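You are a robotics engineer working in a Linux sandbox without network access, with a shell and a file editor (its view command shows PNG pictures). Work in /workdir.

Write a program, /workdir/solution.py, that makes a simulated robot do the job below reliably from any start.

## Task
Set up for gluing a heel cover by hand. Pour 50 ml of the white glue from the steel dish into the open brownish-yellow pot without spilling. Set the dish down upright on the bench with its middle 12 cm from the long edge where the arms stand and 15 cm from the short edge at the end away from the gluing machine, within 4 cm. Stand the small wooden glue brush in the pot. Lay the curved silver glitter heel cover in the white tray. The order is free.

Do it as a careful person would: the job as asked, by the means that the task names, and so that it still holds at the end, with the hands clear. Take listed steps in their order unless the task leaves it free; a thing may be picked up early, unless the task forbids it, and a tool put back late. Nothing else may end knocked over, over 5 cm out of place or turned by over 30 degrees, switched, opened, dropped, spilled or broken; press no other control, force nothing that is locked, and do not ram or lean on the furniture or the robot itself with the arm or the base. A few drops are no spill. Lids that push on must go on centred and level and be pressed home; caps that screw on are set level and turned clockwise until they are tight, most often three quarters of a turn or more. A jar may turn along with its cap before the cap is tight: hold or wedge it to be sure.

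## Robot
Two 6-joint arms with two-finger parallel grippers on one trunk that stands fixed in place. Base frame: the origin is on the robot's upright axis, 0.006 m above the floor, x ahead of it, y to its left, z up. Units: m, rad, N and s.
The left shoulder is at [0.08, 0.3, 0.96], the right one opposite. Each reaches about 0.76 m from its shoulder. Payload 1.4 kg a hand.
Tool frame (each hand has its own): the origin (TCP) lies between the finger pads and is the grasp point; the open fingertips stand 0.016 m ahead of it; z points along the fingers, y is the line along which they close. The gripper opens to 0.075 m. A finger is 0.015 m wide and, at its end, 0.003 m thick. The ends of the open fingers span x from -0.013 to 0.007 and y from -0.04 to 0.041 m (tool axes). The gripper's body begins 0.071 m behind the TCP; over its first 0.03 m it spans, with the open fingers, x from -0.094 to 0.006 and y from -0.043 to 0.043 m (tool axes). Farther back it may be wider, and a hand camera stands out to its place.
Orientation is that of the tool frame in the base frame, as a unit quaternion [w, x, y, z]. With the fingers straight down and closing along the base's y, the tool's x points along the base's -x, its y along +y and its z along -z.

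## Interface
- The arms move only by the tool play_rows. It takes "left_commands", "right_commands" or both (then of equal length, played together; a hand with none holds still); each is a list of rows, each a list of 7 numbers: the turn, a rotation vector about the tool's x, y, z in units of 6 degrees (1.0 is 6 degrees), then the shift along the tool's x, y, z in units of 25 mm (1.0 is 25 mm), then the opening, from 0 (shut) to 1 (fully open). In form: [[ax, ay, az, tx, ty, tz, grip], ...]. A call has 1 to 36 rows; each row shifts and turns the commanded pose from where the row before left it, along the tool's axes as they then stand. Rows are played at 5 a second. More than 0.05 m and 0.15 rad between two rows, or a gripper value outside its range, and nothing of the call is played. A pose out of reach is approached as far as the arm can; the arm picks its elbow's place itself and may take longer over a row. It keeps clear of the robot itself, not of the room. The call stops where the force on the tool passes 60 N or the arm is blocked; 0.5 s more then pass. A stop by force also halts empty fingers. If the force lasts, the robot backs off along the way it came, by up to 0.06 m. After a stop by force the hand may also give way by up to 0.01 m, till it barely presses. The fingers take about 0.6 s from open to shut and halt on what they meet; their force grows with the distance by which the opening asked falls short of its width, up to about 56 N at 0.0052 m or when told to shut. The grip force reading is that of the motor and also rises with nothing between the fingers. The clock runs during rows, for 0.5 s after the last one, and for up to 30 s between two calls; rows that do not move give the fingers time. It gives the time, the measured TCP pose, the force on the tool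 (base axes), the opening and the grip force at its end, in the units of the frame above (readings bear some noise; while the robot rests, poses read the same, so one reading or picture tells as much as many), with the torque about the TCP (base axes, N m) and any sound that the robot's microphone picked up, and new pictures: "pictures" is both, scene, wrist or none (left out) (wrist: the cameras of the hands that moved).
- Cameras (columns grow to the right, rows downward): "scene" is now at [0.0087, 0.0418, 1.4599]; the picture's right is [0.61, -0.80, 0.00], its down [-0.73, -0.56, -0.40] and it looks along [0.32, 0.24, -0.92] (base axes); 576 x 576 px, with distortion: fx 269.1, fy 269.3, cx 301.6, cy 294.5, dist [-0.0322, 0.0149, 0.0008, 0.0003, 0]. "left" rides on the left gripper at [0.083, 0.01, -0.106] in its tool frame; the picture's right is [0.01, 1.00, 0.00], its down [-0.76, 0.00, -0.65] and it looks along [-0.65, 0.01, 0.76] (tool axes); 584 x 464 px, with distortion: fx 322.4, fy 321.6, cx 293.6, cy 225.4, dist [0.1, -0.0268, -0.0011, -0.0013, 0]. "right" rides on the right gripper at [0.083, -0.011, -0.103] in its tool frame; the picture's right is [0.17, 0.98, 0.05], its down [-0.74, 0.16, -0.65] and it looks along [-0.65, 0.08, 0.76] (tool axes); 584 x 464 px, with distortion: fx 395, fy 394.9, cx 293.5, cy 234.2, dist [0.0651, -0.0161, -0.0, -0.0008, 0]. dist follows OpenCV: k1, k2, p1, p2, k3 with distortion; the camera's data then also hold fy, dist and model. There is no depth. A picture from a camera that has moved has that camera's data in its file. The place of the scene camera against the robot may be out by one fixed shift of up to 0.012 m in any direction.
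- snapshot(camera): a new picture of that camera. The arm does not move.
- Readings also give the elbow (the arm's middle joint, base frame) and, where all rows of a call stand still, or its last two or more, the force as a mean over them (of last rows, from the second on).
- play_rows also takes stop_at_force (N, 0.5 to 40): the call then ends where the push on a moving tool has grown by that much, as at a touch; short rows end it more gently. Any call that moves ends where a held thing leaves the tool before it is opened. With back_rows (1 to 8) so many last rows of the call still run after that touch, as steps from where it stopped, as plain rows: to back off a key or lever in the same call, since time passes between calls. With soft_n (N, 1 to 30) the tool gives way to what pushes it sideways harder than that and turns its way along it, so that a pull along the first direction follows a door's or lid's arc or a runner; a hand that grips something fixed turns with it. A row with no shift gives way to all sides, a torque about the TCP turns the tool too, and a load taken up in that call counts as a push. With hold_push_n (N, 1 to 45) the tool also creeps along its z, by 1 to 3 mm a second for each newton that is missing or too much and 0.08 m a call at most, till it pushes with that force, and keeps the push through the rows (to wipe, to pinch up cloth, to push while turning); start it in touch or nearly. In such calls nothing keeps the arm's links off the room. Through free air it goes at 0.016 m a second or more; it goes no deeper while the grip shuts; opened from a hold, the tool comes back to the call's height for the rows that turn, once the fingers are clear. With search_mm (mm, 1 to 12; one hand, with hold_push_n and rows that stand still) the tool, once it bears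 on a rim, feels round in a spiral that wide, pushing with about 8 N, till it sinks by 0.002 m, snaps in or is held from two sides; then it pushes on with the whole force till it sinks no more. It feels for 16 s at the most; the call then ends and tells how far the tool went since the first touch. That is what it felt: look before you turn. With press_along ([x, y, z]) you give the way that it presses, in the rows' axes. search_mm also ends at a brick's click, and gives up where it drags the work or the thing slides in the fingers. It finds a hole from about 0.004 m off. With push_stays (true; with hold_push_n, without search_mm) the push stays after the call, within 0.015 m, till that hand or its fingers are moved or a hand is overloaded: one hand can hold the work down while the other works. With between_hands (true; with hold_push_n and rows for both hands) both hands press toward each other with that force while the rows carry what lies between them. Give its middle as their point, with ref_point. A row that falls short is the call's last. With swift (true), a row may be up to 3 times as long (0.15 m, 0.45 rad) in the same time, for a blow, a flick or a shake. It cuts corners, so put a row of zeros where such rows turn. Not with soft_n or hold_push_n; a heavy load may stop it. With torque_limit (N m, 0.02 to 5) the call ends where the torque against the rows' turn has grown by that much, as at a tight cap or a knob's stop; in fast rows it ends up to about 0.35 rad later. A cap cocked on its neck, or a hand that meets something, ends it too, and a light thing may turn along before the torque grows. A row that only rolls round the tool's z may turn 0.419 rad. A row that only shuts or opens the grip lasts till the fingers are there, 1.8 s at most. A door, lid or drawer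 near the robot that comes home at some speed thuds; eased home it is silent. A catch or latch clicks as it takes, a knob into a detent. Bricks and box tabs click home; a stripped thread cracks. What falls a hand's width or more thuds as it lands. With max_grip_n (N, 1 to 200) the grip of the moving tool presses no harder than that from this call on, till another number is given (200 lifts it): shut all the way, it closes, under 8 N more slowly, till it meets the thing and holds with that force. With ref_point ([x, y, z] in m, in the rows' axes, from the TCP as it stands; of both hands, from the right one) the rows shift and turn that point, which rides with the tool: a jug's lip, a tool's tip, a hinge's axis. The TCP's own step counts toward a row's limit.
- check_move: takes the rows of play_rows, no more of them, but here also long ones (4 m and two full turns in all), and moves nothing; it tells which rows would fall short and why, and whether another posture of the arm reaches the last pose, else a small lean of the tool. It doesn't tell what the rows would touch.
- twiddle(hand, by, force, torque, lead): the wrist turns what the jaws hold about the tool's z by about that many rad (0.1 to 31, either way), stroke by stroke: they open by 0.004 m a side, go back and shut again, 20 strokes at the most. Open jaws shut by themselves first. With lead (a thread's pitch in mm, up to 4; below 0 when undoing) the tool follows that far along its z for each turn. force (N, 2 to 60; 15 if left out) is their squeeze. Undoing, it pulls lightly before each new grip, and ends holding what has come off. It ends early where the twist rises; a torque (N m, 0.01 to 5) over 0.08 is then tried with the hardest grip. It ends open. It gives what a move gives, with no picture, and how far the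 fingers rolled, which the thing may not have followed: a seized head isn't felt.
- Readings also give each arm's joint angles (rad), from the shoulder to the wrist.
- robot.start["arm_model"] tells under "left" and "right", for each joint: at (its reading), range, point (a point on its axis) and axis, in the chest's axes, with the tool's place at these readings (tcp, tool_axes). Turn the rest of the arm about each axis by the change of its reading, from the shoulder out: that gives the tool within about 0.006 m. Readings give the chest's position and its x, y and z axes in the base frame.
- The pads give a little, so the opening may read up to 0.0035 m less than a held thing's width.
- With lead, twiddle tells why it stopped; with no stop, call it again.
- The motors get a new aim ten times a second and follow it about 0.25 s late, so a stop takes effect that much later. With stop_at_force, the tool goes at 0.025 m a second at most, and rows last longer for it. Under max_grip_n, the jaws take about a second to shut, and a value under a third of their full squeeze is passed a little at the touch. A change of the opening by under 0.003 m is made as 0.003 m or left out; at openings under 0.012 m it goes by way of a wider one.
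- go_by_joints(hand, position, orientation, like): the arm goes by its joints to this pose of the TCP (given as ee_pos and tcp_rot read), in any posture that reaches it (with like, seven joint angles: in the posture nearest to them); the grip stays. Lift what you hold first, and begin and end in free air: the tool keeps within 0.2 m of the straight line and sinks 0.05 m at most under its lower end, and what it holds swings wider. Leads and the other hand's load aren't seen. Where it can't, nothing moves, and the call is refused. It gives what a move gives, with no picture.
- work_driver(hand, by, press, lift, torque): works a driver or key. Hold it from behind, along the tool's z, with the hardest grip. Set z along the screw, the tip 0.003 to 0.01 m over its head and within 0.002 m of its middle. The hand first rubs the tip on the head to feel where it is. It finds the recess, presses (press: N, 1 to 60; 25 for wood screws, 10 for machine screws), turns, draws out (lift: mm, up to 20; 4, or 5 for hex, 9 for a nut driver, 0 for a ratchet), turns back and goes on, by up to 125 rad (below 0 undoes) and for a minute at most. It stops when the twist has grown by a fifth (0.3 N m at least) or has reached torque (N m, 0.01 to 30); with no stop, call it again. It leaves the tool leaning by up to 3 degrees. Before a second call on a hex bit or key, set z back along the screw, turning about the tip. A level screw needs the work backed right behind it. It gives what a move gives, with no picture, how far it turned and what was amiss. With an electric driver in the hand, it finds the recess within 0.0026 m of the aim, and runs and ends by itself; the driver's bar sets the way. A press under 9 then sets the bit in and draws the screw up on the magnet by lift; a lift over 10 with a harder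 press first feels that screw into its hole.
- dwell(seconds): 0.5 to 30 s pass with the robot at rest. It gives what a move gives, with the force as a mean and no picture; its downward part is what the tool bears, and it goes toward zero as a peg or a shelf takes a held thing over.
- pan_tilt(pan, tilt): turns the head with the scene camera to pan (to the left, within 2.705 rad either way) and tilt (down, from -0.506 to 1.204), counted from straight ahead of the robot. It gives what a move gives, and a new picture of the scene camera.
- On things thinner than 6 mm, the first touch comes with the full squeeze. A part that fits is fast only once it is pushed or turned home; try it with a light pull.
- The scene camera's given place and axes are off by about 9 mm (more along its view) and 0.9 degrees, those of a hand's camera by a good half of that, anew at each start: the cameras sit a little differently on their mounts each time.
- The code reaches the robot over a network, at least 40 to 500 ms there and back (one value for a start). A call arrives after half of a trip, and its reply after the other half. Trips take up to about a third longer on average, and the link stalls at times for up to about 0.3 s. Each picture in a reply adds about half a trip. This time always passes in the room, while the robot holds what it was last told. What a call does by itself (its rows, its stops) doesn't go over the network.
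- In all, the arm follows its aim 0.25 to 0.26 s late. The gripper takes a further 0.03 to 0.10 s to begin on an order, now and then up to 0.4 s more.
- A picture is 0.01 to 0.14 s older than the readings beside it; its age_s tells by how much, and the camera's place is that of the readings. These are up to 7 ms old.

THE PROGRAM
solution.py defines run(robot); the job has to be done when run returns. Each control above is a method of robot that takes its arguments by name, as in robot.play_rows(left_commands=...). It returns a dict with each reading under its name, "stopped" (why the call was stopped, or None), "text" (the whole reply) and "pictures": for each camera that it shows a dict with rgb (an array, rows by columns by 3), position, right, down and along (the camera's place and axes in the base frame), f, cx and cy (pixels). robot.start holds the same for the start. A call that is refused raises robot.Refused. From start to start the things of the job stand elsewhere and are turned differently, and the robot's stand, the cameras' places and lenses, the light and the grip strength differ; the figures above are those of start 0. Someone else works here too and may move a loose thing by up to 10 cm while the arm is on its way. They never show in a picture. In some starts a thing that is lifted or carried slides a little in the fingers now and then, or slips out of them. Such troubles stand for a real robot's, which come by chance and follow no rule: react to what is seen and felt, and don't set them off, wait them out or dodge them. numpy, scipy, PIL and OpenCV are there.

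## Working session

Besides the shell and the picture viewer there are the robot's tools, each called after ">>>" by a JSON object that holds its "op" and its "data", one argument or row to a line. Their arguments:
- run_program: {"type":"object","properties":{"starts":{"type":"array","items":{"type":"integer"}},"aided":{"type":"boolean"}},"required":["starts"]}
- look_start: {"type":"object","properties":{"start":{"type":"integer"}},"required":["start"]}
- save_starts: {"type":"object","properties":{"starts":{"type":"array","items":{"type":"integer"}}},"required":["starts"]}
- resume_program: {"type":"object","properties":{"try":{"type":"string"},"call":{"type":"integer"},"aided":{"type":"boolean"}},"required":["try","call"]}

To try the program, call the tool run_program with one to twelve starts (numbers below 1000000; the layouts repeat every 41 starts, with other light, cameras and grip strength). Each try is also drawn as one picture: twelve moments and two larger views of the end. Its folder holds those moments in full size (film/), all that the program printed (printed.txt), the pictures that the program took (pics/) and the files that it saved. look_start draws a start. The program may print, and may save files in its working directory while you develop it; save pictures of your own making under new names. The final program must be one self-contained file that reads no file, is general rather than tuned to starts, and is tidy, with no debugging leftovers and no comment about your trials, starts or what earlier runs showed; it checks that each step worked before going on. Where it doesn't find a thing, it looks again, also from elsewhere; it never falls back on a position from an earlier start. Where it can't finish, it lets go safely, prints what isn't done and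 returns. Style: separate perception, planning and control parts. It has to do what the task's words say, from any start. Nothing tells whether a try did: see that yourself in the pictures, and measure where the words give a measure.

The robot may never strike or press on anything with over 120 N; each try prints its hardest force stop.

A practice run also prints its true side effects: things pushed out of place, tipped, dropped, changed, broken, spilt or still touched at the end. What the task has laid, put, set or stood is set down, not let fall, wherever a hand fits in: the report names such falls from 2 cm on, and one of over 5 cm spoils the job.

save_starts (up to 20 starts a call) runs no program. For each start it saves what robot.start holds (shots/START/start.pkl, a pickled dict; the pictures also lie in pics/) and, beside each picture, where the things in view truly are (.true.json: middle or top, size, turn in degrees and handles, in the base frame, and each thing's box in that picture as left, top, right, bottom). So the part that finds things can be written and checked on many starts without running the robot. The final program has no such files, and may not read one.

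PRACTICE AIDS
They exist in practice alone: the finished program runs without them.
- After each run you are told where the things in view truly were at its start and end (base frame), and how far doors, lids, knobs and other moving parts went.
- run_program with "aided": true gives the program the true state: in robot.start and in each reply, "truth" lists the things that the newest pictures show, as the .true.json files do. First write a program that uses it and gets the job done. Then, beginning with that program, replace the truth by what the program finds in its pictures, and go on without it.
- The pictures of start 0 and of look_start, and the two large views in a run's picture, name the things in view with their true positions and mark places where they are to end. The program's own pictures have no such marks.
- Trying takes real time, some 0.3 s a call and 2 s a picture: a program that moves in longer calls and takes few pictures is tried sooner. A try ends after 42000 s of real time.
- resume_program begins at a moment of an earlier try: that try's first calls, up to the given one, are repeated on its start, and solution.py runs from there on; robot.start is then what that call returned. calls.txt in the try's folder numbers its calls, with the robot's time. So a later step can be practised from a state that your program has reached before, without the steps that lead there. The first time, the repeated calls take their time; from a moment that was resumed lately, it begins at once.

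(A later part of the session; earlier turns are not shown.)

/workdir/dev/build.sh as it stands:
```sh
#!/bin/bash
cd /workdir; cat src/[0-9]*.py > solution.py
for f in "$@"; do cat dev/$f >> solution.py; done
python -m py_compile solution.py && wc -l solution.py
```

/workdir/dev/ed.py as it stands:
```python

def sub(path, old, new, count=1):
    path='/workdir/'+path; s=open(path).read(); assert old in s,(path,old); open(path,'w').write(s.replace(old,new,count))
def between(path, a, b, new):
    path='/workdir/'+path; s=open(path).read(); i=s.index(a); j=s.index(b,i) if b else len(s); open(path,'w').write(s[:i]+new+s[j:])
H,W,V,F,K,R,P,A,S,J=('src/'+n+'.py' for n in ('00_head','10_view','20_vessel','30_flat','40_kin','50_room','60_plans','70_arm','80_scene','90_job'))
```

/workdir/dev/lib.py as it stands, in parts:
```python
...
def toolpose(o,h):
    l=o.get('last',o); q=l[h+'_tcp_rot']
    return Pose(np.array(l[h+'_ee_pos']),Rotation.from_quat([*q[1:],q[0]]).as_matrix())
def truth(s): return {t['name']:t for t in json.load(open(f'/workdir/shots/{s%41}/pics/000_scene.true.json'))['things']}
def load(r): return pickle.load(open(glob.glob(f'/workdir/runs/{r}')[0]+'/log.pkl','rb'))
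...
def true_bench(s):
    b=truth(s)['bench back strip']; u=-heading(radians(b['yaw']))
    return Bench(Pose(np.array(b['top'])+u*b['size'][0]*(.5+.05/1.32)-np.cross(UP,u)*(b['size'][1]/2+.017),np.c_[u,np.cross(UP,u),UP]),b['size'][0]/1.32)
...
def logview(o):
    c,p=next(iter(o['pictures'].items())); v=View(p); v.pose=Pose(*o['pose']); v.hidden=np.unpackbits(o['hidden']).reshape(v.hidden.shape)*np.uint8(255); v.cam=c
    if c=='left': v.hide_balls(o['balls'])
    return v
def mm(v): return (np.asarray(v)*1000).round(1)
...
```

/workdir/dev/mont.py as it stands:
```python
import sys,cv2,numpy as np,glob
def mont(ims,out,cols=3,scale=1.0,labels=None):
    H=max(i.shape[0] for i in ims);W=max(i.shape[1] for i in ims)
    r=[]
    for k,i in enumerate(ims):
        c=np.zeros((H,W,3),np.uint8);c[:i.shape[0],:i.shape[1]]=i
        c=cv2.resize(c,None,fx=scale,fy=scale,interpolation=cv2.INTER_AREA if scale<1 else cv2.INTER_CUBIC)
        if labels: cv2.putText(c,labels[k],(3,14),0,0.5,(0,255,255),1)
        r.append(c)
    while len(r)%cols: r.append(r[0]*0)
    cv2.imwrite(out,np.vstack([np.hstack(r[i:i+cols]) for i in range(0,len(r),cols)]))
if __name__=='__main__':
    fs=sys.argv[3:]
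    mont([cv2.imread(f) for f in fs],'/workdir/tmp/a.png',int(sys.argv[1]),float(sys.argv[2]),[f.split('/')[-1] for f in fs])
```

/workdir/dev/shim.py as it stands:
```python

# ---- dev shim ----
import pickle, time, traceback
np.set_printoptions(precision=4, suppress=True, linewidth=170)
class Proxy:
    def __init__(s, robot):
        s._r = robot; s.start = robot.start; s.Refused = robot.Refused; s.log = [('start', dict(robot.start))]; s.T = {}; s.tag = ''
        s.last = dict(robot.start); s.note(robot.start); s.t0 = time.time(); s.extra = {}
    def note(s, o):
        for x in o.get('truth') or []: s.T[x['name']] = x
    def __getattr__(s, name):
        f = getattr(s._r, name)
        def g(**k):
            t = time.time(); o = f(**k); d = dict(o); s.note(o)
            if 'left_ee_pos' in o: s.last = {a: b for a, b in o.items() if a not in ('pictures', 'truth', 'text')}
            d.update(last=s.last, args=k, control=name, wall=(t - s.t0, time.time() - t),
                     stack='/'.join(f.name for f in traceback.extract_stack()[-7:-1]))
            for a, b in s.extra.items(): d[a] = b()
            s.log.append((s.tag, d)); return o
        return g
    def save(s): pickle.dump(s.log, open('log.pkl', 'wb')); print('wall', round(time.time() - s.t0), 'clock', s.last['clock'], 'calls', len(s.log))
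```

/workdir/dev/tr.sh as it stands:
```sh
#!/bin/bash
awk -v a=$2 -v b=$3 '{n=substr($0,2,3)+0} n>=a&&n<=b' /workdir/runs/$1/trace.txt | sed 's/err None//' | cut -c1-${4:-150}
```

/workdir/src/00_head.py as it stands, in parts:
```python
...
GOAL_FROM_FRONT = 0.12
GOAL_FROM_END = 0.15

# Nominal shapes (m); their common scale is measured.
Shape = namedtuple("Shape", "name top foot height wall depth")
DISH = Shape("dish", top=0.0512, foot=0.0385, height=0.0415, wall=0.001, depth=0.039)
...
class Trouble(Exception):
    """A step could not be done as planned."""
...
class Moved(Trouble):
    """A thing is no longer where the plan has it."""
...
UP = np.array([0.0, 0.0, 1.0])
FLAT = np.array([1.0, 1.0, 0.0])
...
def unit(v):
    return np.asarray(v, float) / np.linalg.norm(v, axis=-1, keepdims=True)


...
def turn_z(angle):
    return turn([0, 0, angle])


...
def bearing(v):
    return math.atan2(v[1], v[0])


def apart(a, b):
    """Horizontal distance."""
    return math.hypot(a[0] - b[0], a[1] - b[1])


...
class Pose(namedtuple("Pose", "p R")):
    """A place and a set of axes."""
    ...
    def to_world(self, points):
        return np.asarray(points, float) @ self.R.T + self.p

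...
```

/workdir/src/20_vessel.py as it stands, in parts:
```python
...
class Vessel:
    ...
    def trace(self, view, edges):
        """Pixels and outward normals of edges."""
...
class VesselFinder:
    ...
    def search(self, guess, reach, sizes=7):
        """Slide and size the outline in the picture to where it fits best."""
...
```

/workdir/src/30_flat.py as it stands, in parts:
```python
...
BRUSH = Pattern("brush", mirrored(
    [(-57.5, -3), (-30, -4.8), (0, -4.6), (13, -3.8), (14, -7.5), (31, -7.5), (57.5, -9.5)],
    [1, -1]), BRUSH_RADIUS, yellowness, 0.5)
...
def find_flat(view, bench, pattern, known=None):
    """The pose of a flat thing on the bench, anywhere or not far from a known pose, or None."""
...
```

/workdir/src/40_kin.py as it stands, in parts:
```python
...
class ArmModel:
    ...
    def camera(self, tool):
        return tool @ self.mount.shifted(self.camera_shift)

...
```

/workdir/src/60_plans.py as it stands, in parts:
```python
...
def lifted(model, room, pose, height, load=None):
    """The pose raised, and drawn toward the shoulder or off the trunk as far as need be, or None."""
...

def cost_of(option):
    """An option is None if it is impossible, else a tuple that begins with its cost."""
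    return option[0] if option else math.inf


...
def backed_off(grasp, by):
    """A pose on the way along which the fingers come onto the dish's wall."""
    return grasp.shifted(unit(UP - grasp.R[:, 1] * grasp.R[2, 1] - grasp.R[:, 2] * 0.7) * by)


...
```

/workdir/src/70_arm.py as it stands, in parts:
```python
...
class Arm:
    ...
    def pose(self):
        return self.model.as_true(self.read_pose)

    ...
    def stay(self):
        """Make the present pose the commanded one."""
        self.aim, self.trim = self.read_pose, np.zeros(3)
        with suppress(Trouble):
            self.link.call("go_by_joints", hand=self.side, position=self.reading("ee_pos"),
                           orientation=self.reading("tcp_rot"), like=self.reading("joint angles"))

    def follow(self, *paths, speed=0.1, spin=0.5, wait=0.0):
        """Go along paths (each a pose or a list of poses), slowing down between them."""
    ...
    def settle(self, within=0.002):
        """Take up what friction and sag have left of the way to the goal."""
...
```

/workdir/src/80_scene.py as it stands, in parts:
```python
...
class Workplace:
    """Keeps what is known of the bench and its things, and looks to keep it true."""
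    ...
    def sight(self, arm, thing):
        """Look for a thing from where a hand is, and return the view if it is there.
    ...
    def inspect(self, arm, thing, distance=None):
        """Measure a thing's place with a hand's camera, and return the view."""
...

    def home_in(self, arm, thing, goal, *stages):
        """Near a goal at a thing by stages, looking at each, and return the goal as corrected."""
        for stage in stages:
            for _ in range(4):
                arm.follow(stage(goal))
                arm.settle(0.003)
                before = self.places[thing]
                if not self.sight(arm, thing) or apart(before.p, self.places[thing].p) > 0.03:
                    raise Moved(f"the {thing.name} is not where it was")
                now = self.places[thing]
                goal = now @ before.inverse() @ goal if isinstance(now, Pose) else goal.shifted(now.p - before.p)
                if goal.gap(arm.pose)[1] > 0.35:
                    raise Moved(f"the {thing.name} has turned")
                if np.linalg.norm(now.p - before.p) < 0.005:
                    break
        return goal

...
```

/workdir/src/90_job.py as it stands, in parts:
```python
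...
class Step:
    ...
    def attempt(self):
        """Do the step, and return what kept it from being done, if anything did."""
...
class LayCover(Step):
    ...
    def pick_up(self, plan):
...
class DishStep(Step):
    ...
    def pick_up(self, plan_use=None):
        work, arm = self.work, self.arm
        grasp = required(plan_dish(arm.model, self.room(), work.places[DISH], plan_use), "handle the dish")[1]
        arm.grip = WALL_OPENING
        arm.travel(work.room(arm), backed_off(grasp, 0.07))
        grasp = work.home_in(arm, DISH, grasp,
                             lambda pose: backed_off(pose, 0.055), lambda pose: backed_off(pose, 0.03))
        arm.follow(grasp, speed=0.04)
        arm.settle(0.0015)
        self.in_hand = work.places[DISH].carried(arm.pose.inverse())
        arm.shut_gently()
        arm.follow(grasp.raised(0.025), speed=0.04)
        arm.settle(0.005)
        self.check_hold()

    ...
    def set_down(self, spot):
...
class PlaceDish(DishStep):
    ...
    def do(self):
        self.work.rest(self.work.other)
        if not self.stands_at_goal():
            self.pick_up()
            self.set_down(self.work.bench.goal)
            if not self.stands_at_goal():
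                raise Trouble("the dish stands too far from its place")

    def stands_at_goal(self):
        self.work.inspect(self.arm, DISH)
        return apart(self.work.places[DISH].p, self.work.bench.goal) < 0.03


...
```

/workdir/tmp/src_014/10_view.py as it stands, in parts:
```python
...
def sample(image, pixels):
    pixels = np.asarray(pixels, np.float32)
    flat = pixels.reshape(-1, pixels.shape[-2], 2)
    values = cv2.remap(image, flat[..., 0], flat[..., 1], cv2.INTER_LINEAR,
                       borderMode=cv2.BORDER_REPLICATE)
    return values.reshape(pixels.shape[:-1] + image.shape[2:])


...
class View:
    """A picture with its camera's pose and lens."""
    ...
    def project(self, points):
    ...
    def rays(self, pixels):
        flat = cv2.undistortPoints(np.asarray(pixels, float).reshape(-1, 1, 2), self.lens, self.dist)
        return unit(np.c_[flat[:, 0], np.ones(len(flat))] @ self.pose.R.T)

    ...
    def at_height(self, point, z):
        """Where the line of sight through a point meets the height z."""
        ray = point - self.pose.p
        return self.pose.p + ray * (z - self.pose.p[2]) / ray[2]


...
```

View /workdir/tmp/a.png

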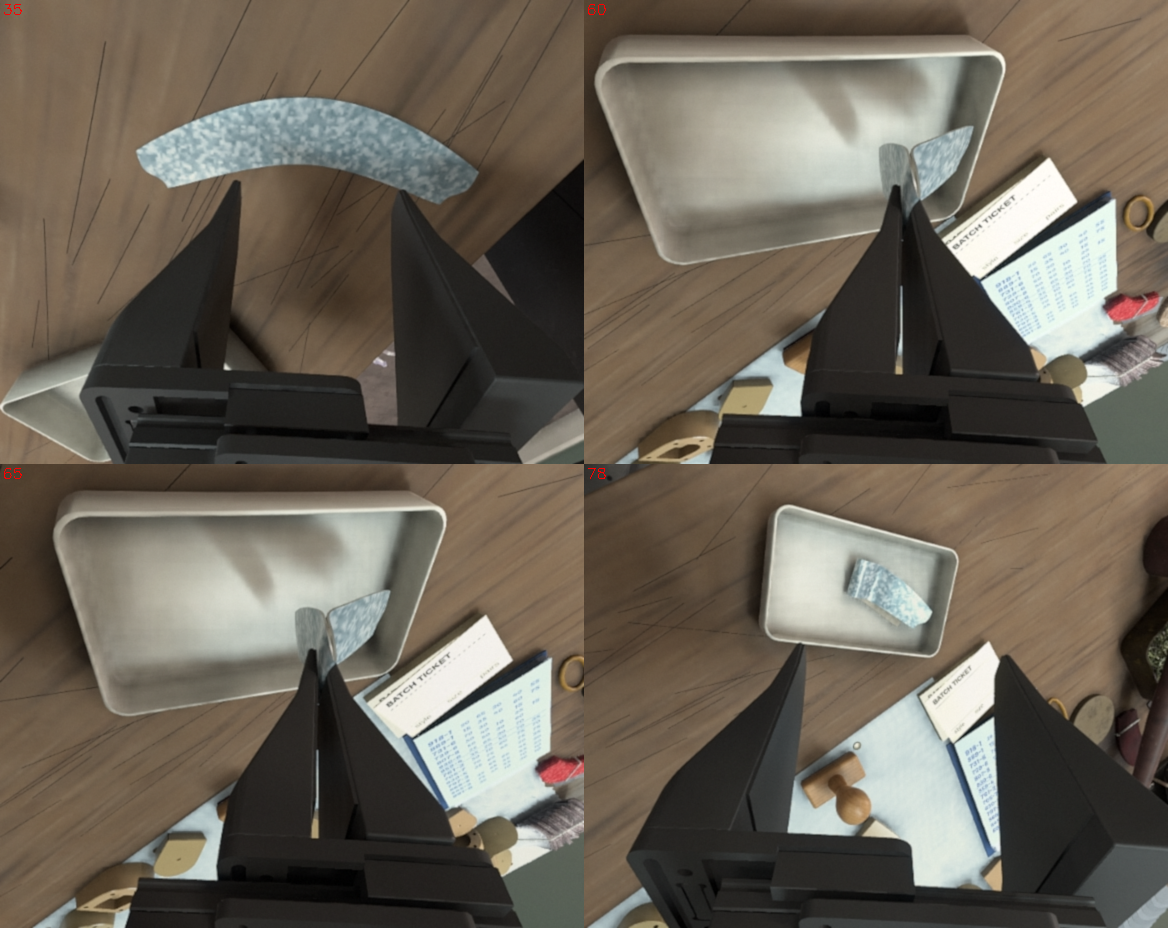

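```bash
cd /workdir/dev; cat > t_fold.py <<'E'
from lib import *
ims=[];lab=[];rows=[]
for d in sorted(glob.glob('/workdir/runs/'+sys.argv[1])):
    try: L=pickle.load(open(d+'/log.pkl','rb'))
    except Exception: continue
    c=[i for i,(t,o) in enumerate(L) if i and t=='LayCover' and 'lies_in_tray' in o['stack'] and 'pose' in o]
    td=[i for i,(t,o) in enumerate(L) if i and t=='LayCover' and 'let_down/touch_down' in o['stack']]
    if len(c)<2 or not td: continue
    h=[i for i,(t,o) in enumerate(L) if i and t=='LayCover' and 'home_in' in o['stack'] and 'pose' in o and i<td[-1]][-1]
    side=L[h][1]['args']['camera']; A=toolpose(L[h][1],side); B=toolpose(L[td[-1]][1],side); T=Pose(*L[h][1]['tools'][side])
    o=L[c[-1]][1]; v=logview(o); tray=Pose(*o['places']['tray'])
    fr=Pose(tray.p-UP*.02,tray.R@turn_z(0 if tray.R[:,0]@T.R[:,1]>0 else math.pi))
    x,y=np.meshgrid(np.arange(-.09,.09,.001),np.arange(.055,-.055,-.001)); im=sample(v.rgb.astype(np.float32),v.project(fr.to_world(np.stack([x,y,0*x],-1)))).astype(np.uint8)[...,::-1]
    hv=logview(L[h][1]); q=hv.project(T.to_world([0,0,.035])); hi=cv2.resize(cv2.getRectSubPix(hv.rgb[...,::-1].copy(),(270,150),tuple(map(float,q))),(180,100),interpolation=cv2.INTER_AREA)
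    dv=B.p-A.p; s=dv@unit(T.R[:,1]*FLAT)/-dv[2]
    rows.append((s,np.vstack([hi,im[:110,:180]]),f"{d.split('start')[1]} s{s:.2f} l{T.R[2,1]:.2f}"))
rows.sort(key=lambda r:r[0]); mont([r[1] for r in rows],'/workdir/tmp/a.png',9,1.0,[r[2] for r in rows])
E
OMP_NUM_THREADS=1 python t_fold.py '0[34]*'
```

```text
Traceback (most recent call last):
  File "/workdir/dev/t_fold.py", line 17, in <module>
    rows.sort(key=lambda r:r[0]); mont([r[1] for r in rows],'/workdir/tmp/a.png',9,1.0,[r[2] for r in rows])
                                  ~~~~^^^^^^^^^^^^^^^^^^^^^^^^^^^^^^^^^^^^^^^^^^^^^^^^^^^^^^^^^^^^^^^^^^^^^^
  File "/workdir/dev/mont.py", line 3, in mont
    H=max(i.shape[0] for i in ims);W=max(i.shape[1] for i in ims)
ValueError: max() iterable argument is empty
```

View /workdir/tmp/a.png

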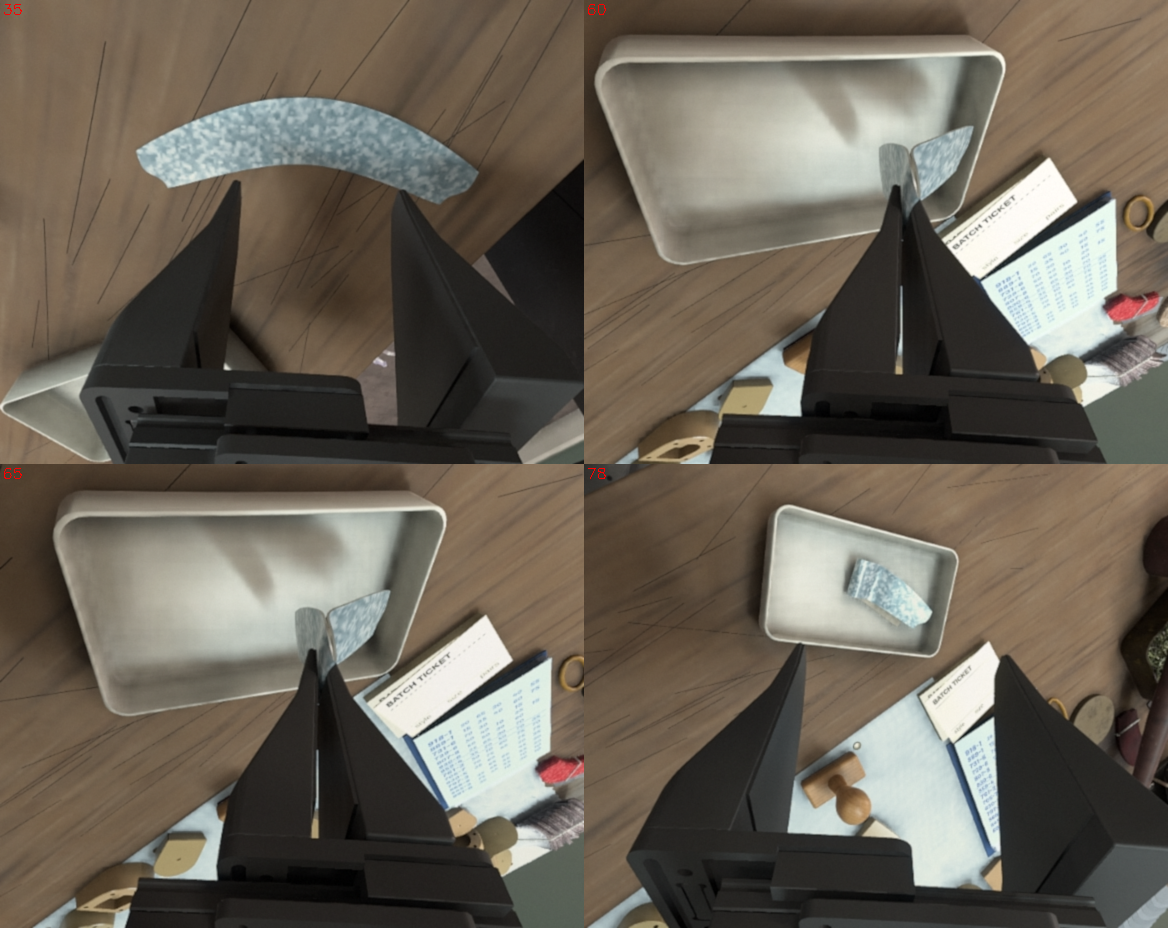

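```bash
cd /workdir/dev; python - <<'E'
from lib import *
L=load('041_start6383')
for i in (60,66,71,72,78): print(L[i][1]['stack'])
E
sed -i "s/'lies_in_tray' in o\['stack'\]/'inspect' in o['stack']/; s#'let_down/touch_down' in o\['stack'\]#'touch_down' in o['stack']#" t_fold.py; OMP_NUM_THREADS=1 python t_fold.py '0[34]*'
```

```text
home_in/g/sight/g/look/call
touch_down/g/follow/g/play/call
touch_down/g/follow/g/play/call
let_down/g/follow/g/play/call
inspect/g/sight/g/look/call
```

View /workdir/tmp/a.png

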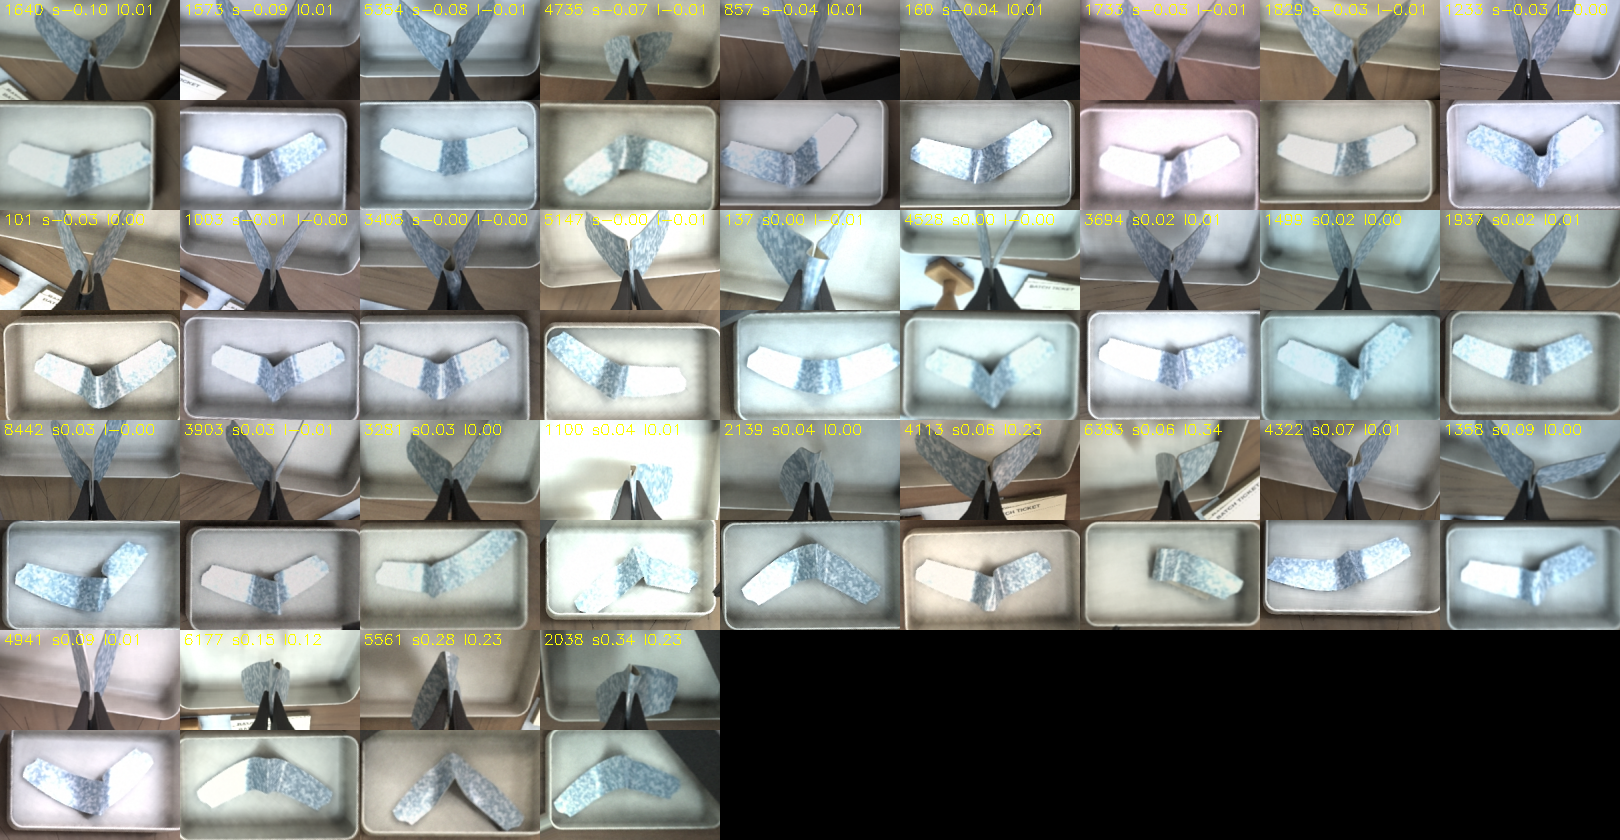

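```bash
cd /workdir/dev; cat only_pour.py; cat t_plan.py; cat t_park.py | head -20; cp -r ../src ../tmp/src_v3
python - <<'E'
from ed import *
sub(H,"return np.asarray(v, float) / np.linalg.norm(v, axis=-1, keepdims=True)","return np.asarray(v, float) / np.maximum(np.linalg.norm(v, axis=-1, keepdims=True), 1e-12)")
sub(P,'''def cost_of(option):''','''def plan_close_look(model, room, pose, target, slope, higher):
    """The pose, lifted till its camera looks down on a point at least so steeply, and then so much higher."""
    eye = model.camera(pose).p
    rise = max(target[2] + apart(eye, target) * math.tan(slope) - eye[2], 0) + higher
    return rise > 0 and lifted(model, room, pose, rise) or pose


def cost_of(option):''')
between(S,'    def home_in(','                goal = now @','''    def look_closely(self, arm, thing, pose):
        """Where a thing is, as seen from a pose close by it, or from higher up if it doesn't show well from there."""
        known, room = self.places[thing], self.room(arm, thing)
        slope = radians(8 if isinstance(known, Vessel) else 22)
        for higher in (0.0, 0.02):
            arm.follow(plan_close_look(arm.model, room, pose, known.p, slope, higher))
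            arm.settle(0.003)
            if self.sight(arm, thing):
                if apart(known.p, self.places[thing].p) > 0.03:
                    break
                return self.places[thing]
        raise Moved(f"the {thing.name} is not where it was")

    def home_in(self, arm, thing, goal, *stages):
        """Near a goal at a thing by stages, looking at each, and return the goal as corrected."""
        for stage in stages:
            for _ in range(4):
                before = self.places[thing]
                now = self.look_closely(arm, thing, stage(goal))
''')
E
cat > t_z.py <<'E'
from lib import *
def pic(run,n):
    p=json.load(open(f'/workdir/runs/{run}/pics/{n}.json')); p['rgb']=cv2.imread(f'/workdir/runs/{run}/pics/{n}.png')[...,::-1].copy(); return View(p)
b=true_bench(6383); print(b.z,b.scale)
v=pic('039_start6383','240_right'); k=find_flat(v,b,BRUSH,Pose(np.r_[.318,-.127,b.z+.005],turn_z(1.03))); print(k.p,np.degrees(bearing(k.R[:,0])))
v=pic('039_start6383','244_right'); print(v.pose.p, np.degrees(math.asin(unit(v.pose.p-k.p)[2])))
for px in ((313,108),(298,185)): print(v.rays(px), v.at_height(v.pose.p+v.rays(px)[0],b.z+.005))
E
OMP_NUM_THREADS=1 python t_z.py
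```

```text
def job(robot):
    work = Workplace(robot)
    print(LookRound(work).attempt() or PourGlue(work).attempt())
from lib import *
from t_park import Fake
from multiprocessing import Pool
what=sys.argv[1]; seed=int(sys.argv[2]) if len(sys.argv)>2 else None
import os; exec(os.environ.get('SET',''))
deg=lambda a:int(round(np.degrees(a)))
def one(s):
    r=Fake(pickle.load(open(f'../shots/{s}/start.pkl','rb'))); link=Link(r); h=Arm(link,'right').model; l=Arm(link,'left').model
    b,P=true_places(s); t0=time.process_time(); k=None
    if seed:
        rng=np.random.default_rng(seed*100+s)
        k={'cover':[COVER,TRAY],'brush':[BRUSH,POT],'dish':[DISH,POT]}[what][rng.integers(2)]
        rad={DISH:.055,POT:.04,BRUSH:.05,TRAY:.08,COVER:.05}
        for _ in range(200):
            d=heading(rng.uniform(0,7))*rng.uniform(.05,.1); q=P[k].p+d; y=b.frame.to_local(q)[1]
            if .05<y<.21 and all(apart(q,P[n].p)>rad[k]+rad[n]+.005 for n in P if n!=k): P[k]=P[k].shifted(d); break
    rest={m:m.balls(plan_rest(m),.075) for m in (h,l)}
    lean=lambda p:deg(angle_between(p.R[:,2],-UP))
    if what=='cover':
        out=[]
        for m,o in ((l,h),(h,l)):
            room=Room(b,P,rest[o]); p=plan_cover(m,room,P[COVER],P[TRAY])
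            if p: c,t=plan_laying(m,room,P[TRAY],p.flip,p.pitch); lk=plan_look(m,room,P[TRAY].p,.09,.34)
            out.append(p and f'{p.cost:.2f} pitch {deg(p.pitch)} {deg(math.asin(-t.R[2,0]))} lean {deg(math.asin(t.R[2,1]))} gap {mm(room.clearance(m.balls(t,laying_opening(t))))} z {mm(t.to_world(FOLD_POINT)[2]-b.z):.0f}')
        if not any(out): out='NONE',P[TRAY].p,P[COVER].p
    else:
        w=plan_watch(l,Room(b,P,rest[h]),P[POT]); lb=l.balls(w,.075); eye=l.camera(w).p
        if what=='brush':
            P[DISH]=P[DISH].but(centre=b.goal+UP*P[DISH].height); br=P.pop(BRUSH)
            room=Room(b,P,rest[l]); p=plan_brush(h,room,br,P[POT]); out=p and f"{p.cost:.2f} {lean(p.grasp)} {bool(p.stopover)*chr(83)}" or 'NONE'
            if p and p.stopover: br=p.stopover@p.grasp.inverse()@br; p=plan_brush(h,room,br,P[POT])
            if p:
                ih=p.grasp.inverse()@br; rel=plan_standing(h,room,P[POT],ih)[1]; ab=rel.raised(.085*b.scale+.025); up=lifted(h,room,p.grasp,BRUSH_LIFT)
                try:
                    ld=brush_load(ih,b.scale); gl=plan_glance(h,room,ab,ld); out+=(" FLIP" if rel.R[2,0]<0 else "")+f' hold {mm(-ih.to_local([0,0,.016])[0]-.0575*b.scale)} glance {gl.gap(ab)[0]:.2f}'
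                    rt=plan_route(h,room,up,gl,.006,ld); out+=f' gap {min(free_gap(h,room,q,.006,ld) for q in rt):.3f}'; plan_route(h,room,gl,ab,.006,ld)
                except Trouble as e: out+=f' TROUBLE {e}'
        else:
            d=P.pop(DISH); room=Room(b,P,lb); use=lambda ih:plan_pour(h,room,ih,P[POT],radians(58),eye); p=plan_dish(h,room,d,use); p=p and namedtuple('D','cost grasp pour')(*p,use(d.carried(p[1].inverse())))
            out=f"eye {np.linalg.norm(eye-P[POT].p):.2f} {90-deg(angle_between(eye-P[POT].p,UP))} {deg(bearing(eye-P[POT].p))} goal {apart(b.goal,h.kinematics.base):.2f} "
            if p:
                ih=d.carried(p.grasp.inverse()); c,dn=plan_set_down(h,room,ih,p.grasp,b.goal) or (0,p.grasp)
                out+=f"cost {p.cost:.2f} lean {lean(p.grasp)} side {deg(bearing(p.grasp.p-d.p))} pour {p.pour.cost:.2f} {deg(p.pour.bearing)} aside {deg(angle_between(p.pour.lip,ih.p-WALL_POINT))} face {deg(angle_between(ih.carried(pour_pose(ih,p.pour,P[POT],.8)).axis,eye-P[POT].p))} off {apart(ih.carried(dn).p,b.goal):.2f} slack {h.slack(p.grasp):.2f} {h.slack(dn):.2f}"
            else: out+='NONE'
    return f'{s} {k and k.name or ""} {out} {time.process_time()-t0:.1f}s'
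with Pool(2) as p: print('\n'.join(p.map(one,range(40))))
from lib import *
class Fake:
    Refused=KeyError
    def __init__(s,st): s.start=st; s.st=dict(st); s.n=0
    def play_rows(s,**k):
        for h in ('left','right'):
            if h+'_commands' in k:
                P=toolpose(s.st,h)
                for r in k[h+'_commands']:
                    r=np.array(r); assert np.linalg.norm(r[:3])*ROW_TURN<.15 and np.linalg.norm(r[3:6])*ROW_SHIFT<.05,r
                    P=P@Pose(r[3:6]*ROW_SHIFT,turn(r[:3]*ROW_TURN)); s.n+=1
                s.st[h+'_ee_pos']=P.p; s.st[h+'_tcp_rot']=np.roll(Rotation.from_matrix(P.R).as_quat(),1)
        return dict(s.st,stopped=None,text='')
if __name__=='__main__':
  for s in range(40):
    r=Fake(pickle.load(open(f'../shots/{s}/start.pkl','rb'))); link=Link(r); h=Arm(link,'right'); l=Arm(link,'left'); w=Workplace(link,h,l); t0=time.time()
    try:
        w.rest(l); w.rest(h); n=r.n; T=truth(s); w.bench=b=true_bench(s)
        for sh,nm in ((DISH,'steel glue dish'),(POT,'yellow glue pot')): w.places[sh]=Vessel(sh,b.scale,T[nm]['centre']+UP*sh.height/2)
        out=[]
0.718 0.9704545454545453
[ 0.3158 -0.109   0.7229] 58.157322920043995
[ 0.2305 -0.2659  0.771 ] 15.089561453564283
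[[ 0.4507  0.8222 -0.3477]] [ 0.2927 -0.1524  0.723 ]
[[ 0.4883  0.857  -0.1646]] [ 0.3729 -0.016   0.723 ]
```

```bash
cd /workdir/dev; OMP_NUM_THREADS=1 python - <<'E'
from lib import *
import re
print(true_bench(8442).goal, true_bench(3).goal)
for d in sorted(glob.glob('/workdir/runs/0[34][0-9]_*')):
    try: T=open(d+'/trace.txt').read()
    except Exception: continue
    s=int(d.split('start')[1]); m=re.search(r'goal \[(.*?)\]',T); k=re.search(r'===== setting.*?note dish \[(.*?)\]',T,re.S); f=re.findall(r'note dish \[(.*?)\]',T)
    if not(m and k) or s%41==40: continue
    A=lambda x:np.array(x.split(),float); g=A(m[1]); tg=true_bench(s).goal
    print(s,'reach',round(apart(tg,[.08,-.3]),2),'goal err',mm(g-tg)[:2].round(),'first dish err',mm(A(f[2])-truth(s)['steel glue dish']['centre'])[:2].round(),'seen off',mm(A(k[1])-g)[:2].round())
E
./tr.sh 041_start8442 130 175 | grep -v set_grip | tail -12
```

```text
[ 0.7876 -0.2642  0.768 ] [ 0.7874 -0.3038  0.757 ]
101 reach 0.62 goal err [-2. 14.] first dish err [ 1. 12.] seen off [16.  6.]
137 reach 0.62 goal err [4. 2.] first dish err [5. 1.] seen off [-0. -2.]
160 reach 0.71 goal err [-4.  3.] first dish err [-1. -5.] seen off [-25.   2.]
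857 reach 0.71 goal err [2. 3.] first dish err [ 3. -3.] seen off [-18.   5.]
1003 reach 0.62 goal err [14. 11.] first dish err [13. 12.] seen off [11.  6.]
1100 reach 0.54 goal err [15. 14.] first dish err [18.  7.] seen off [ 1. 20.]
1233 reach 0.71 goal err [-1. 11.] first dish err [-6.  8.] seen off [-8. 18.]
1358 reach 0.67 goal err [-2.  3.] first dish err [ 0. -1.] seen off [-4.  4.]
1499 reach 0.68 goal err [-8.  2.] first dish err [-3.  2.] seen off [3. 4.]
1573 reach 0.65 goal err [6. 1.] first dish err [5. 1.] seen off [-6.  4.]
1640 reach 0.63 goal err [-2.  9.] first dish err [-2.  7.] seen off [5. 9.]
1733 reach 0.64 goal err [7. 6.] first dish err [1. 2.] seen off [5. 9.]
1829 reach 0.65 goal err [ 4. -2.] first dish err [ 9. -7.] seen off [3. 1.]
1937 reach 0.59 goal err [ 6. -2.] first dish err [ 3. -3.] seen off [8. 4.]
2038 reach 0.58 goal err [-3. -7.] first dish err [-3. -1.] seen off [10.  8.]
2139 reach 0.62 goal err [ 8. -7.] first dish err [ 4. -6.] seen off [1. 4.]
3281 reach 0.55 goal err [-8. -5.] first dish err [-4. -9.] seen off [-3. -9.]
3405 reach 0.61 goal err [11. -4.] first dish err [ 9. -3.] seen off [-4. -2.]
3694 reach 0.57 goal err [12. -2.] first dish err [13. -3.] seen off [ 6. 13.]
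3903 reach 0.58 goal err [8. 1.] first dish err [9. 4.] seen off [23.  2.]
4113 reach 0.6 goal err [ 1. -0.] first dish err [ 6. -2.] seen off [6. 1.]
4322 reach 0.63 goal err [-3. -6.] first dish err [ 1. -5.] seen off [-6.  3.]
4528 reach 0.59 goal err [-7.  2.] first dish err [-3. -2.] seen off [12.  6.]
4735 reach 0.53 goal err [ 6. 17.] first dish err [2. 6.] seen off [11.  6.]
4941 reach 0.59 goal err [-2.  4.] first dish err [-2.  1.] seen off [-1.  1.]
5147 reach 0.3 goal err [11. -8.] first dish err [ 4. -7.] seen off [5. 2.]
5354 reach 0.59 goal err [6. 4.] first dish err [0. 5.] seen off [1. 2.]
5561 reach 0.62 goal err [7. 9.] first dish err [2. 0.] seen off [-5.  8.]
6177 reach 0.62 goal err [-13.   5.] first dish err [-5. -1.] seen off [-11.   2.]
6383 reach 0.32 goal err [-1. 15.] first dish err [0. 6.] seen off [10.  8.]
8442 reach 0.71 goal err [ 3. -3.] first dish err [ 1. -5.] seen off [-24.   2.]
[153  285.0] note dish [ 0.766 -0.265  0.774] d 0.21 sup 0.88 lev 33.4 ml 29.6 shore 0.63  [-0.2  0.6]
[153  285.0] ===== standing the brush in the pot
[155  289.1] note pot [ 0.648 -0.049  0.803] d 0.24 sup 0.79  [0.3 1.5]
[157  293.0] note brush [ 0.556 -0.19   0.767] d 0.26 yaw -61  1.00/0.80 1.00/0.80  
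[157  293.0] plan_brush (0.08, 34, False) 2.8s
[161  302.0] note brush [ 0.557 -0.186  0.767] d 0.18 yaw -61  1.00/0.79 1.00/0.79  
[167  311.1] touch_down True right lag [ 0.1 -0.5  4.2] z 15.7 Fz 1.7 M 0.03 g 26.4 0.0
[167  311.1] landed [ 0.   0.  -9.2] [[12.2, -2.2, -5.9], [12.3, -2.2, -5.8], [12.2, -2.2, -5.9], [12.1, -2.0, -5.7], [12.1, -2.0, -5.7]]
[172  318.4] !! play Trouble the right arm stopped: stopped in row 6 (right hand): the held thing left the tool; the commanded pose is now the measure
[172  318.4] RECOVER Trouble('the right arm stopped: stopped in row 6 (right hand): the held thing left the tool; the commanded pose is now the measur
[173  320.0] ===== standing the brush in the pot
[175  321.9] note pot [ 0.647 -0.049  0.802] d 0.24 sup 0.78  [0.1 1.6]
```

>>> {"op": "save_starts", "data": {
  "starts": [8442,6383]
}}

```text
shots/8442: start.pkl, pics/000_scene.true.json, pics/000_right.true.json, pics/000_left.true.json
shots/6383: start.pkl, pics/000_scene.true.json, pics/000_right.true.json, pics/000_left.true.json
```

```bash
cd /workdir/dev; python - <<'E'
from ed import *
sub(J,'''        if not self.stands_at_goal():
            self.pick_up()
            self.set_down(self.work.bench.goal)
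            if not self.stands_at_goal():
                raise Trouble("the dish stands too far from its place")

    def stands_at_goal(self):
        self.work.inspect(self.arm, DISH)
        return apart(self.work.places[DISH].p, self.work.bench.goal) < 0.03
''','''        if self.way_to_goal() > 0.7 * GOAL_WITHIN:
            self.pick_up()
            self.set_down(self.work.bench.goal)
            if self.way_to_goal() > 0.8 * GOAL_WITHIN:
                raise Trouble("the dish stands too far from its place")

    def way_to_goal(self):
        self.work.inspect(self.arm, DISH)
        return apart(self.work.places[DISH].p, self.work.bench.goal)
''')
sub(H,"GOAL_FROM_END = 0.15\n","GOAL_FROM_END = 0.15\nGOAL_WITHIN = 0.04\n")
sub(J,"        arm.follow(grasp, speed=0.04)\n        arm.settle(0.0015)","        arm.follow([backed_off(grasp, 0.03), grasp], speed=0.04)\n        arm.settle(0.0015)")
E
cat > mkplain.py <<'E'
# mkplain.py START "Steps" -> dev/state.py : resume an untraced run from free air
import pickle,sys,base64,zlib,numpy as np
s=pickle.load(open(f'/workdir/shots/{sys.argv[1]}/start.pkl','rb')); s.pop('truth',None); s['pictures']={c:dict(p,rgb=np.zeros_like(p['rgb'])) for c,p in s['pictures'].items()}
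open('/workdir/dev/state.py','w').write(f'''
BLOB = "{base64.b64encode(zlib.compress(pickle.dumps(s))).decode()}"
def job(robot):
    import base64, zlib
    now = robot.dwell(seconds=0.5); robot.start = pickle.loads(zlib.decompress(base64.b64decode(BLOB))); robot.log[0] = ('start', robot.start)
    work = Workplace(robot); work.link.readings.update(now)
    for a in (work.hand, work.other): a.grip = a.opening; a.stay()
    for S in (LookRound, {sys.argv[2]}): print(S.__name__, S(work).attempt())
''')
E
python mkplain.py 8442 PlaceDish; ./build.sh shim.py trace.py state.py
```

```text
2479 solution.py
```

>>> {"op": "resume_program", "data": {
  "try": "039_start8442",
  "call": 160
}}

```text
start 8442: the program ran to its end; ended at 429 s after 71 calls; force stops 0; side effects: none; picture: runs/043_start8442/film.png
truly, at the start (base frame, m): steel glue dish middle [0.754, -0.176, 0.788], turned -53.0 degrees; yellow glue pot middle [0.646, -0.047, 0.811], turned 65.0 degrees; bench back strip top [0.342, 0.103, 0.768], turned 142.0 degrees; glue brush middle [0.556, -0.186, 0.772], turned -60.0 degrees; long glitter heel cover middle [0.465, -0.005, 0.768], its own corners [[0.495, 0.022, 0.768], [0.463, 0.07, 0.768], [0.42, -0.067, 0.768], [0.475, -0.045, 0.768]], 100% lying open; white work tray middle [0.271, 0.127, 0.783], turned 52.0 degrees; batch card middle [0.36, 0.326, 0.776], turned 151.0 degrees; glued block of batch cards middle [0.362, 0.32, 0.773], turned 144.0 degrees; rubber stamp middle [0.482, 0.21, 0.809], turned 141.0 degrees; tally sheet middle [0.435, 0.443, 0.781], its own corners [[0.546, 0.467, 0.781], [0.449, 0.555, 0.781], [0.325, 0.419, 0.781], [0.422, 0.331, 0.781]], 100% lying open; tally book middle [0.447,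 0.455, 0.775], turned 138.0 degrees; large shoe heel middle [0.562, 0.281, 0.78], turned 84.0 degrees; yellow pull ring middle [0.347, 0.492, 0.77], turned 150.0 degrees; small shoe heel middle [0.567, 0.155, 0.777], turned -18.0 degrees; glue pot lid middle [0.338, 0.563, 0.772], turned 142.0 degrees; medium shoe heel middle [0.659, 0.223, 0.779], turned -103.0 degrees
truly, at the end (base frame, m): steel glue dish middle [0.773, -0.28, 0.788], turned -64.0 degrees; yellow glue pot middle [0.646, -0.047, 0.811], turned 65.0 degrees; bench back strip top [0.342, 0.103, 0.768], turned 142.0 degrees; glue brush middle [0.556, -0.186, 0.772], turned -60.0 degrees; long glitter heel cover middle [0.263, 0.114, 0.778], its own corners [[0.285, 0.115, 0.772], [0.227, 0.12, 0.773], [0.228, 0.093, 0.772], [0.285, 0.101, 0.781]], 78% lying open; white work tray middle [0.271, 0.127, 0.783], turned 52.0 degrees; small shoe heel middle [0.754, -0.037, 0.777], turned 2.0 degrees; medium shoe heel middle [0.854, -0.057, 0.779], turned 109.0 degrees; batch card middle [0.36, 0.326, 0.776], turned 151.0 degrees; yellow pull ring middle [0.347, 0.492, 0.77], turned 150.0 degrees; tally sheet middle [0.435, 0.443, 0.781], its own corners [[0.546, 0.467, 0.781], [0.449, 0.555, 0.781], [0.325, 0.419, 0.781], [0.422, 0.331, 0.781]], 100% lying open; glued block of batch cards middle [0.362, 0.32, 0.773], turned 144.0 degrees; tally book middle [0.447, 0.455, 0.775], turned 138.0 degrees; glue pot lid middle [0.338, 0.563, 0.772], turned 142.0 degrees; scorched heel middle [0.951, -0.102, 0.781], turned 42.0 degrees; wooden mallet middle [0.246, 0.602, 0.822], turned -157.0 degrees
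[ 21  348.8] scale 1.0249 true {} head [ 3.9 -5.8 -4.4] cam [[12.2, -2.3, -5.3]] goal [ 0.7899 -0.2669  0.7631]
LookRound None
PlaceDish None
wall 308 clock 428.0 calls 72
```

```bash
cd /workdir/dev; ./tr.sh 043_start8442 21 80 | grep -v set_grip; python mkplain.py 6383 StandBrush; ./build.sh shim.py trace.py state.py
```

```text
[ 21  348.8] note dish [ 0.753 -0.268  0.785] d 0.23 sup 0.91 lev 33.2 ml 29.7 shore 0.66  [-0.4  0.6]
[ 21  348.8] scale 1.0249 true {} head [ 3.9 -5.8 -4.4] cam [[12.2, -2.3, -5.3]] goal [ 0.7899 -0.2669  0.7631]
[ 21  348.8] ===== setting the dish down by the bench's corner
[ 23  351.4] note dish [ 0.753 -0.268  0.784] d 0.23 sup 0.96 lev 33.3 ml 29.5 shore 0.75  [-0.3  0.6]
[ 23  351.4] plan_dish (2.09, 60, False) 1.4s
[ 29  362.9] note dish [ 0.754 -0.263  0.784] d 0.18 sup 0.93 lev 33.3 ml 29.5 shore 0.00  [0.  2.1]
[ 31  365.0] note dish [ 0.754 -0.263  0.783] d 0.18 sup 0.93 lev 33.3 ml 29.5 shore 0.00  [0.  2.1]
[ 33  366.9] note dish [ 0.754 -0.263  0.783] d 0.16 sup 0.91 lev 33.3 ml 29.5 shore 0.00  [0.1 2.2]
[ 53  396.9] hold 24.7 axis [ 0.9 -0.5] g 5.6 trim [ 5.1  0.4 17.6] lag [-0.4 -0.1  1.4]
[ 56  403.5] hold 24.7 axis [ 0.5 -0.1] g 5.6 trim [2.5 0.2 8.6] lag [-0.2 -1.7 14. ]
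[ 63  414.5] touch_down True right lag [ 0.8 -0.6  4.3] z 30.3 Fz 0.2 M 0.02 g 5.6 33.4
[ 71  428.0] note dish [ 0.773 -0.279  0.784] d 0.22 sup 0.90 lev 33.2 ml 29.9 shore 0.64  [-0.2  0.3]
2479 solution.py
```

>>> {"op": "resume_program", "data": {
  "try": "039_start6383",
  "call": 205
}}

```text
start 6383: the program ran to its end; ended at 516 s after 85 calls; force stops 0; side effects: none; picture: runs/044_start6383/film.png
truly, at the start (base frame, m): steel glue dish middle [0.419, -0.294, 0.738], turned 2.0 degrees; yellow glue pot middle [0.377, -0.148, 0.76], turned 111.0 degrees; bench back strip top [0.334, 0.156, 0.718], turned 97.0 degrees; glue brush middle [0.273, -0.156, 0.723], turned -55.0 degrees; long glitter heel cover middle [0.343, 0.001, 0.719], its own corners [[0.382, -0.002, 0.719], [0.392, 0.052, 0.719], [0.272, -0.011, 0.719], [0.323, -0.033, 0.719]], 100% lying open; white work tray middle [0.343, 0.21, 0.733], turned 58.0 degrees; rubber stamp middle [0.498, 0.118, 0.758], turned 92.0 degrees; small shoe heel middle [0.51, 0.032, 0.728], turned -59.0 degrees; large shoe heel middle [0.511, -0.029, 0.726], turned 100.0 degrees; medium shoe heel middle [0.544, -0.302, 0.729], turned 37.0 degrees; medium shoe heel middle [0.534, -0.085, 0.725], turned 118.0 degrees; small shoe heel middle [0.579, -0.228, 0.728], turned -71.0 degrees; medium shoe heel middle [0.58, -0.028, 0.729], turned -78.0 degrees; small shoe heel middle [0.584, -0.151, 0.728], turned -123.0 degrees; glued block of batch cards middle [0.492, 0.287, 0.723], turned 99.0 degrees; batch card middle [0.495, 0.293, 0.727], turned 106.0 degrees
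truly, at the end (base frame, m): steel glue dish middle [0.397, -0.355, 0.738], turned 85.0 degrees; yellow glue pot middle [0.447, -0.177, 0.76], turned 113.0 degrees; bench back strip top [0.334, 0.156, 0.718], turned 97.0 degrees; glue brush middle [0.461, -0.188, 0.775], turned 135.0 degrees; long glitter heel cover middle [0.337, 0.211, 0.728], its own corners [[0.361, 0.218, 0.727], [0.344, 0.27, 0.723], [0.296, 0.168, 0.723], [0.348, 0.188, 0.723]], 95% lying open; white work tray middle [0.343, 0.21, 0.733], turned 58.0 degrees; medium shoe heel middle [0.534, -0.085, 0.725], turned 118.0 degrees; large shoe heel middle [0.511, -0.029, 0.726], turned 100.0 degrees; small shoe heel middle [0.584, -0.151, 0.728], turned -123.0 degrees; small shoe heel middle [0.579, -0.228, 0.728], turned -71.0 degrees; medium shoe heel middle [0.544, -0.302, 0.729], turned 37.0 degrees; medium shoe heel middle [0.58, -0.028, 0.729], turned -78.0 degrees; small shoe heel middle [0.51, 0.032, 0.728], turned -59.0 degrees; large shoe heel middle [0.641, -0.075, 0.744], turned 78.0 degrees; rubber stamp middle [0.498, 0.118, 0.758], turned 92.0 degrees; medium shoe heel middle [0.643, 0.017, 0.729], turned 172.0 degrees
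[ 21  416.2] scale 0.9853 true {} head [  0.6 -16.4 -19.6] cam [[0.6, -5.8, -9.4]] goal [ 0.3876 -0.3778  0.7131]
LookRound None
StandBrush None
wall 219 clock 515.2 calls 86
```

```bash
cd /workdir/dev; ./tr.sh 044_start6383 21 90 130 | grep -v set_grip; OMP_NUM_THREADS=1 python t_plan.py cover | grep -E "lean -?(1[0-9]|2[0-9])" | cut -c1-170
```

```text
[ 21  416.2] note dish [ 0.396 -0.359  0.735] d 0.22 sup 0.86 lev 32.4 ml 29.8 shore 0.57  [-2.  -5.3]
[ 21  416.2] scale 0.9853 true {} head [  0.6 -16.4 -19.6] cam [[0.6, -5.8, -9.4]] goal [ 0.3876 -0.3778  0.7131]
[ 21  416.2] ===== standing the brush in the pot
[ 23  419.6] note pot [ 0.45  -0.17   0.759] d 0.25 sup 0.71  [-0.7 -3.9]
[ 25  422.5] note brush [ 0.32  -0.117  0.718] d 0.27 yaw 58  1.01/0.76 0.86/0.73  
[ 25  422.5] plan_brush (0.25, 34, False) 1.8s
[ 29  430.0] note brush [ 0.323 -0.105  0.718] d 0.2 yaw 58  0.98/0.52 0.98/0.52  
[ 32  433.3] note brush [ 0.316 -0.111  0.718] d 0.18 yaw 58  0.94/0.53 0.94/0.53  
[ 35  436.7] note brush [ 0.324 -0.103  0.718] d 0.2 yaw 59  0.99/0.52 0.99/0.52  
[ 38  440.1] note brush [ 0.319 -0.106  0.718] d 0.19 yaw 58  0.97/0.53 0.97/0.53  
[ 42  446.5] touch_down True right lag [ 0.3 -0.3  5.4] z 30.8 Fz 10.4 M -0.27 g 26.1 0.2
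[ 45  449.1] note brush [ 0.313 -0.123  0.718] d 0.17 yaw 59  0.96/0.68 0.96/0.68  
[ 48  452.5] note brush [ 0.316 -0.122  0.718] d 0.19 yaw 59  0.99/0.66 0.99/0.66  
[ 53  460.6] touch_down True right lag [-0.3  0.2  4.8] z 14.9 Fz 13.4 M -0.42 g 26.1 0.1
[ 53  460.6] landed [  0.    0.  -14.5] [[0.6, -5.8, -9.4], [0.7, -5.8, -9.3]]
[ 59  469.9] not seen pot
[ 61  475.0] note pot [ 0.449 -0.17   0.744] d 0.26 sup 0.71  [-0.7 -3.8]
[ 62  480.1] over pot [-24.9   0.   30. ]
[ 69  490.0] note pot [ 0.441 -0.162  0.744] d 0.28 sup 0.72  [ 0.3 -3.4]
[ 70  492.6] over pot [-24.9   0.   30. ]
[ 78  503.9] touch_down True right lag [ 1.  -0.9  4.8] z 89.9 Fz 1.3 M 0.02 g 6.5 56.8
[ 85  515.2] note pot [ 0.449 -0.169  0.742] d 0.25 sup 0.71  [-0.9 -3.5]
[ 85  515.2] changed 0.504
28  ['0.00 pitch 0 0 lean 0 gap 16.5 z 4', '0.60 pitch 0 0 lean 14 gap 17.0 z 4'] 0.1s
29  ['1.92 pitch 10 -10 lean 7 gap 10.7 z 18', '1.59 pitch -10 -9 lean 14 gap 13.1 z 18'] 1.0s
```

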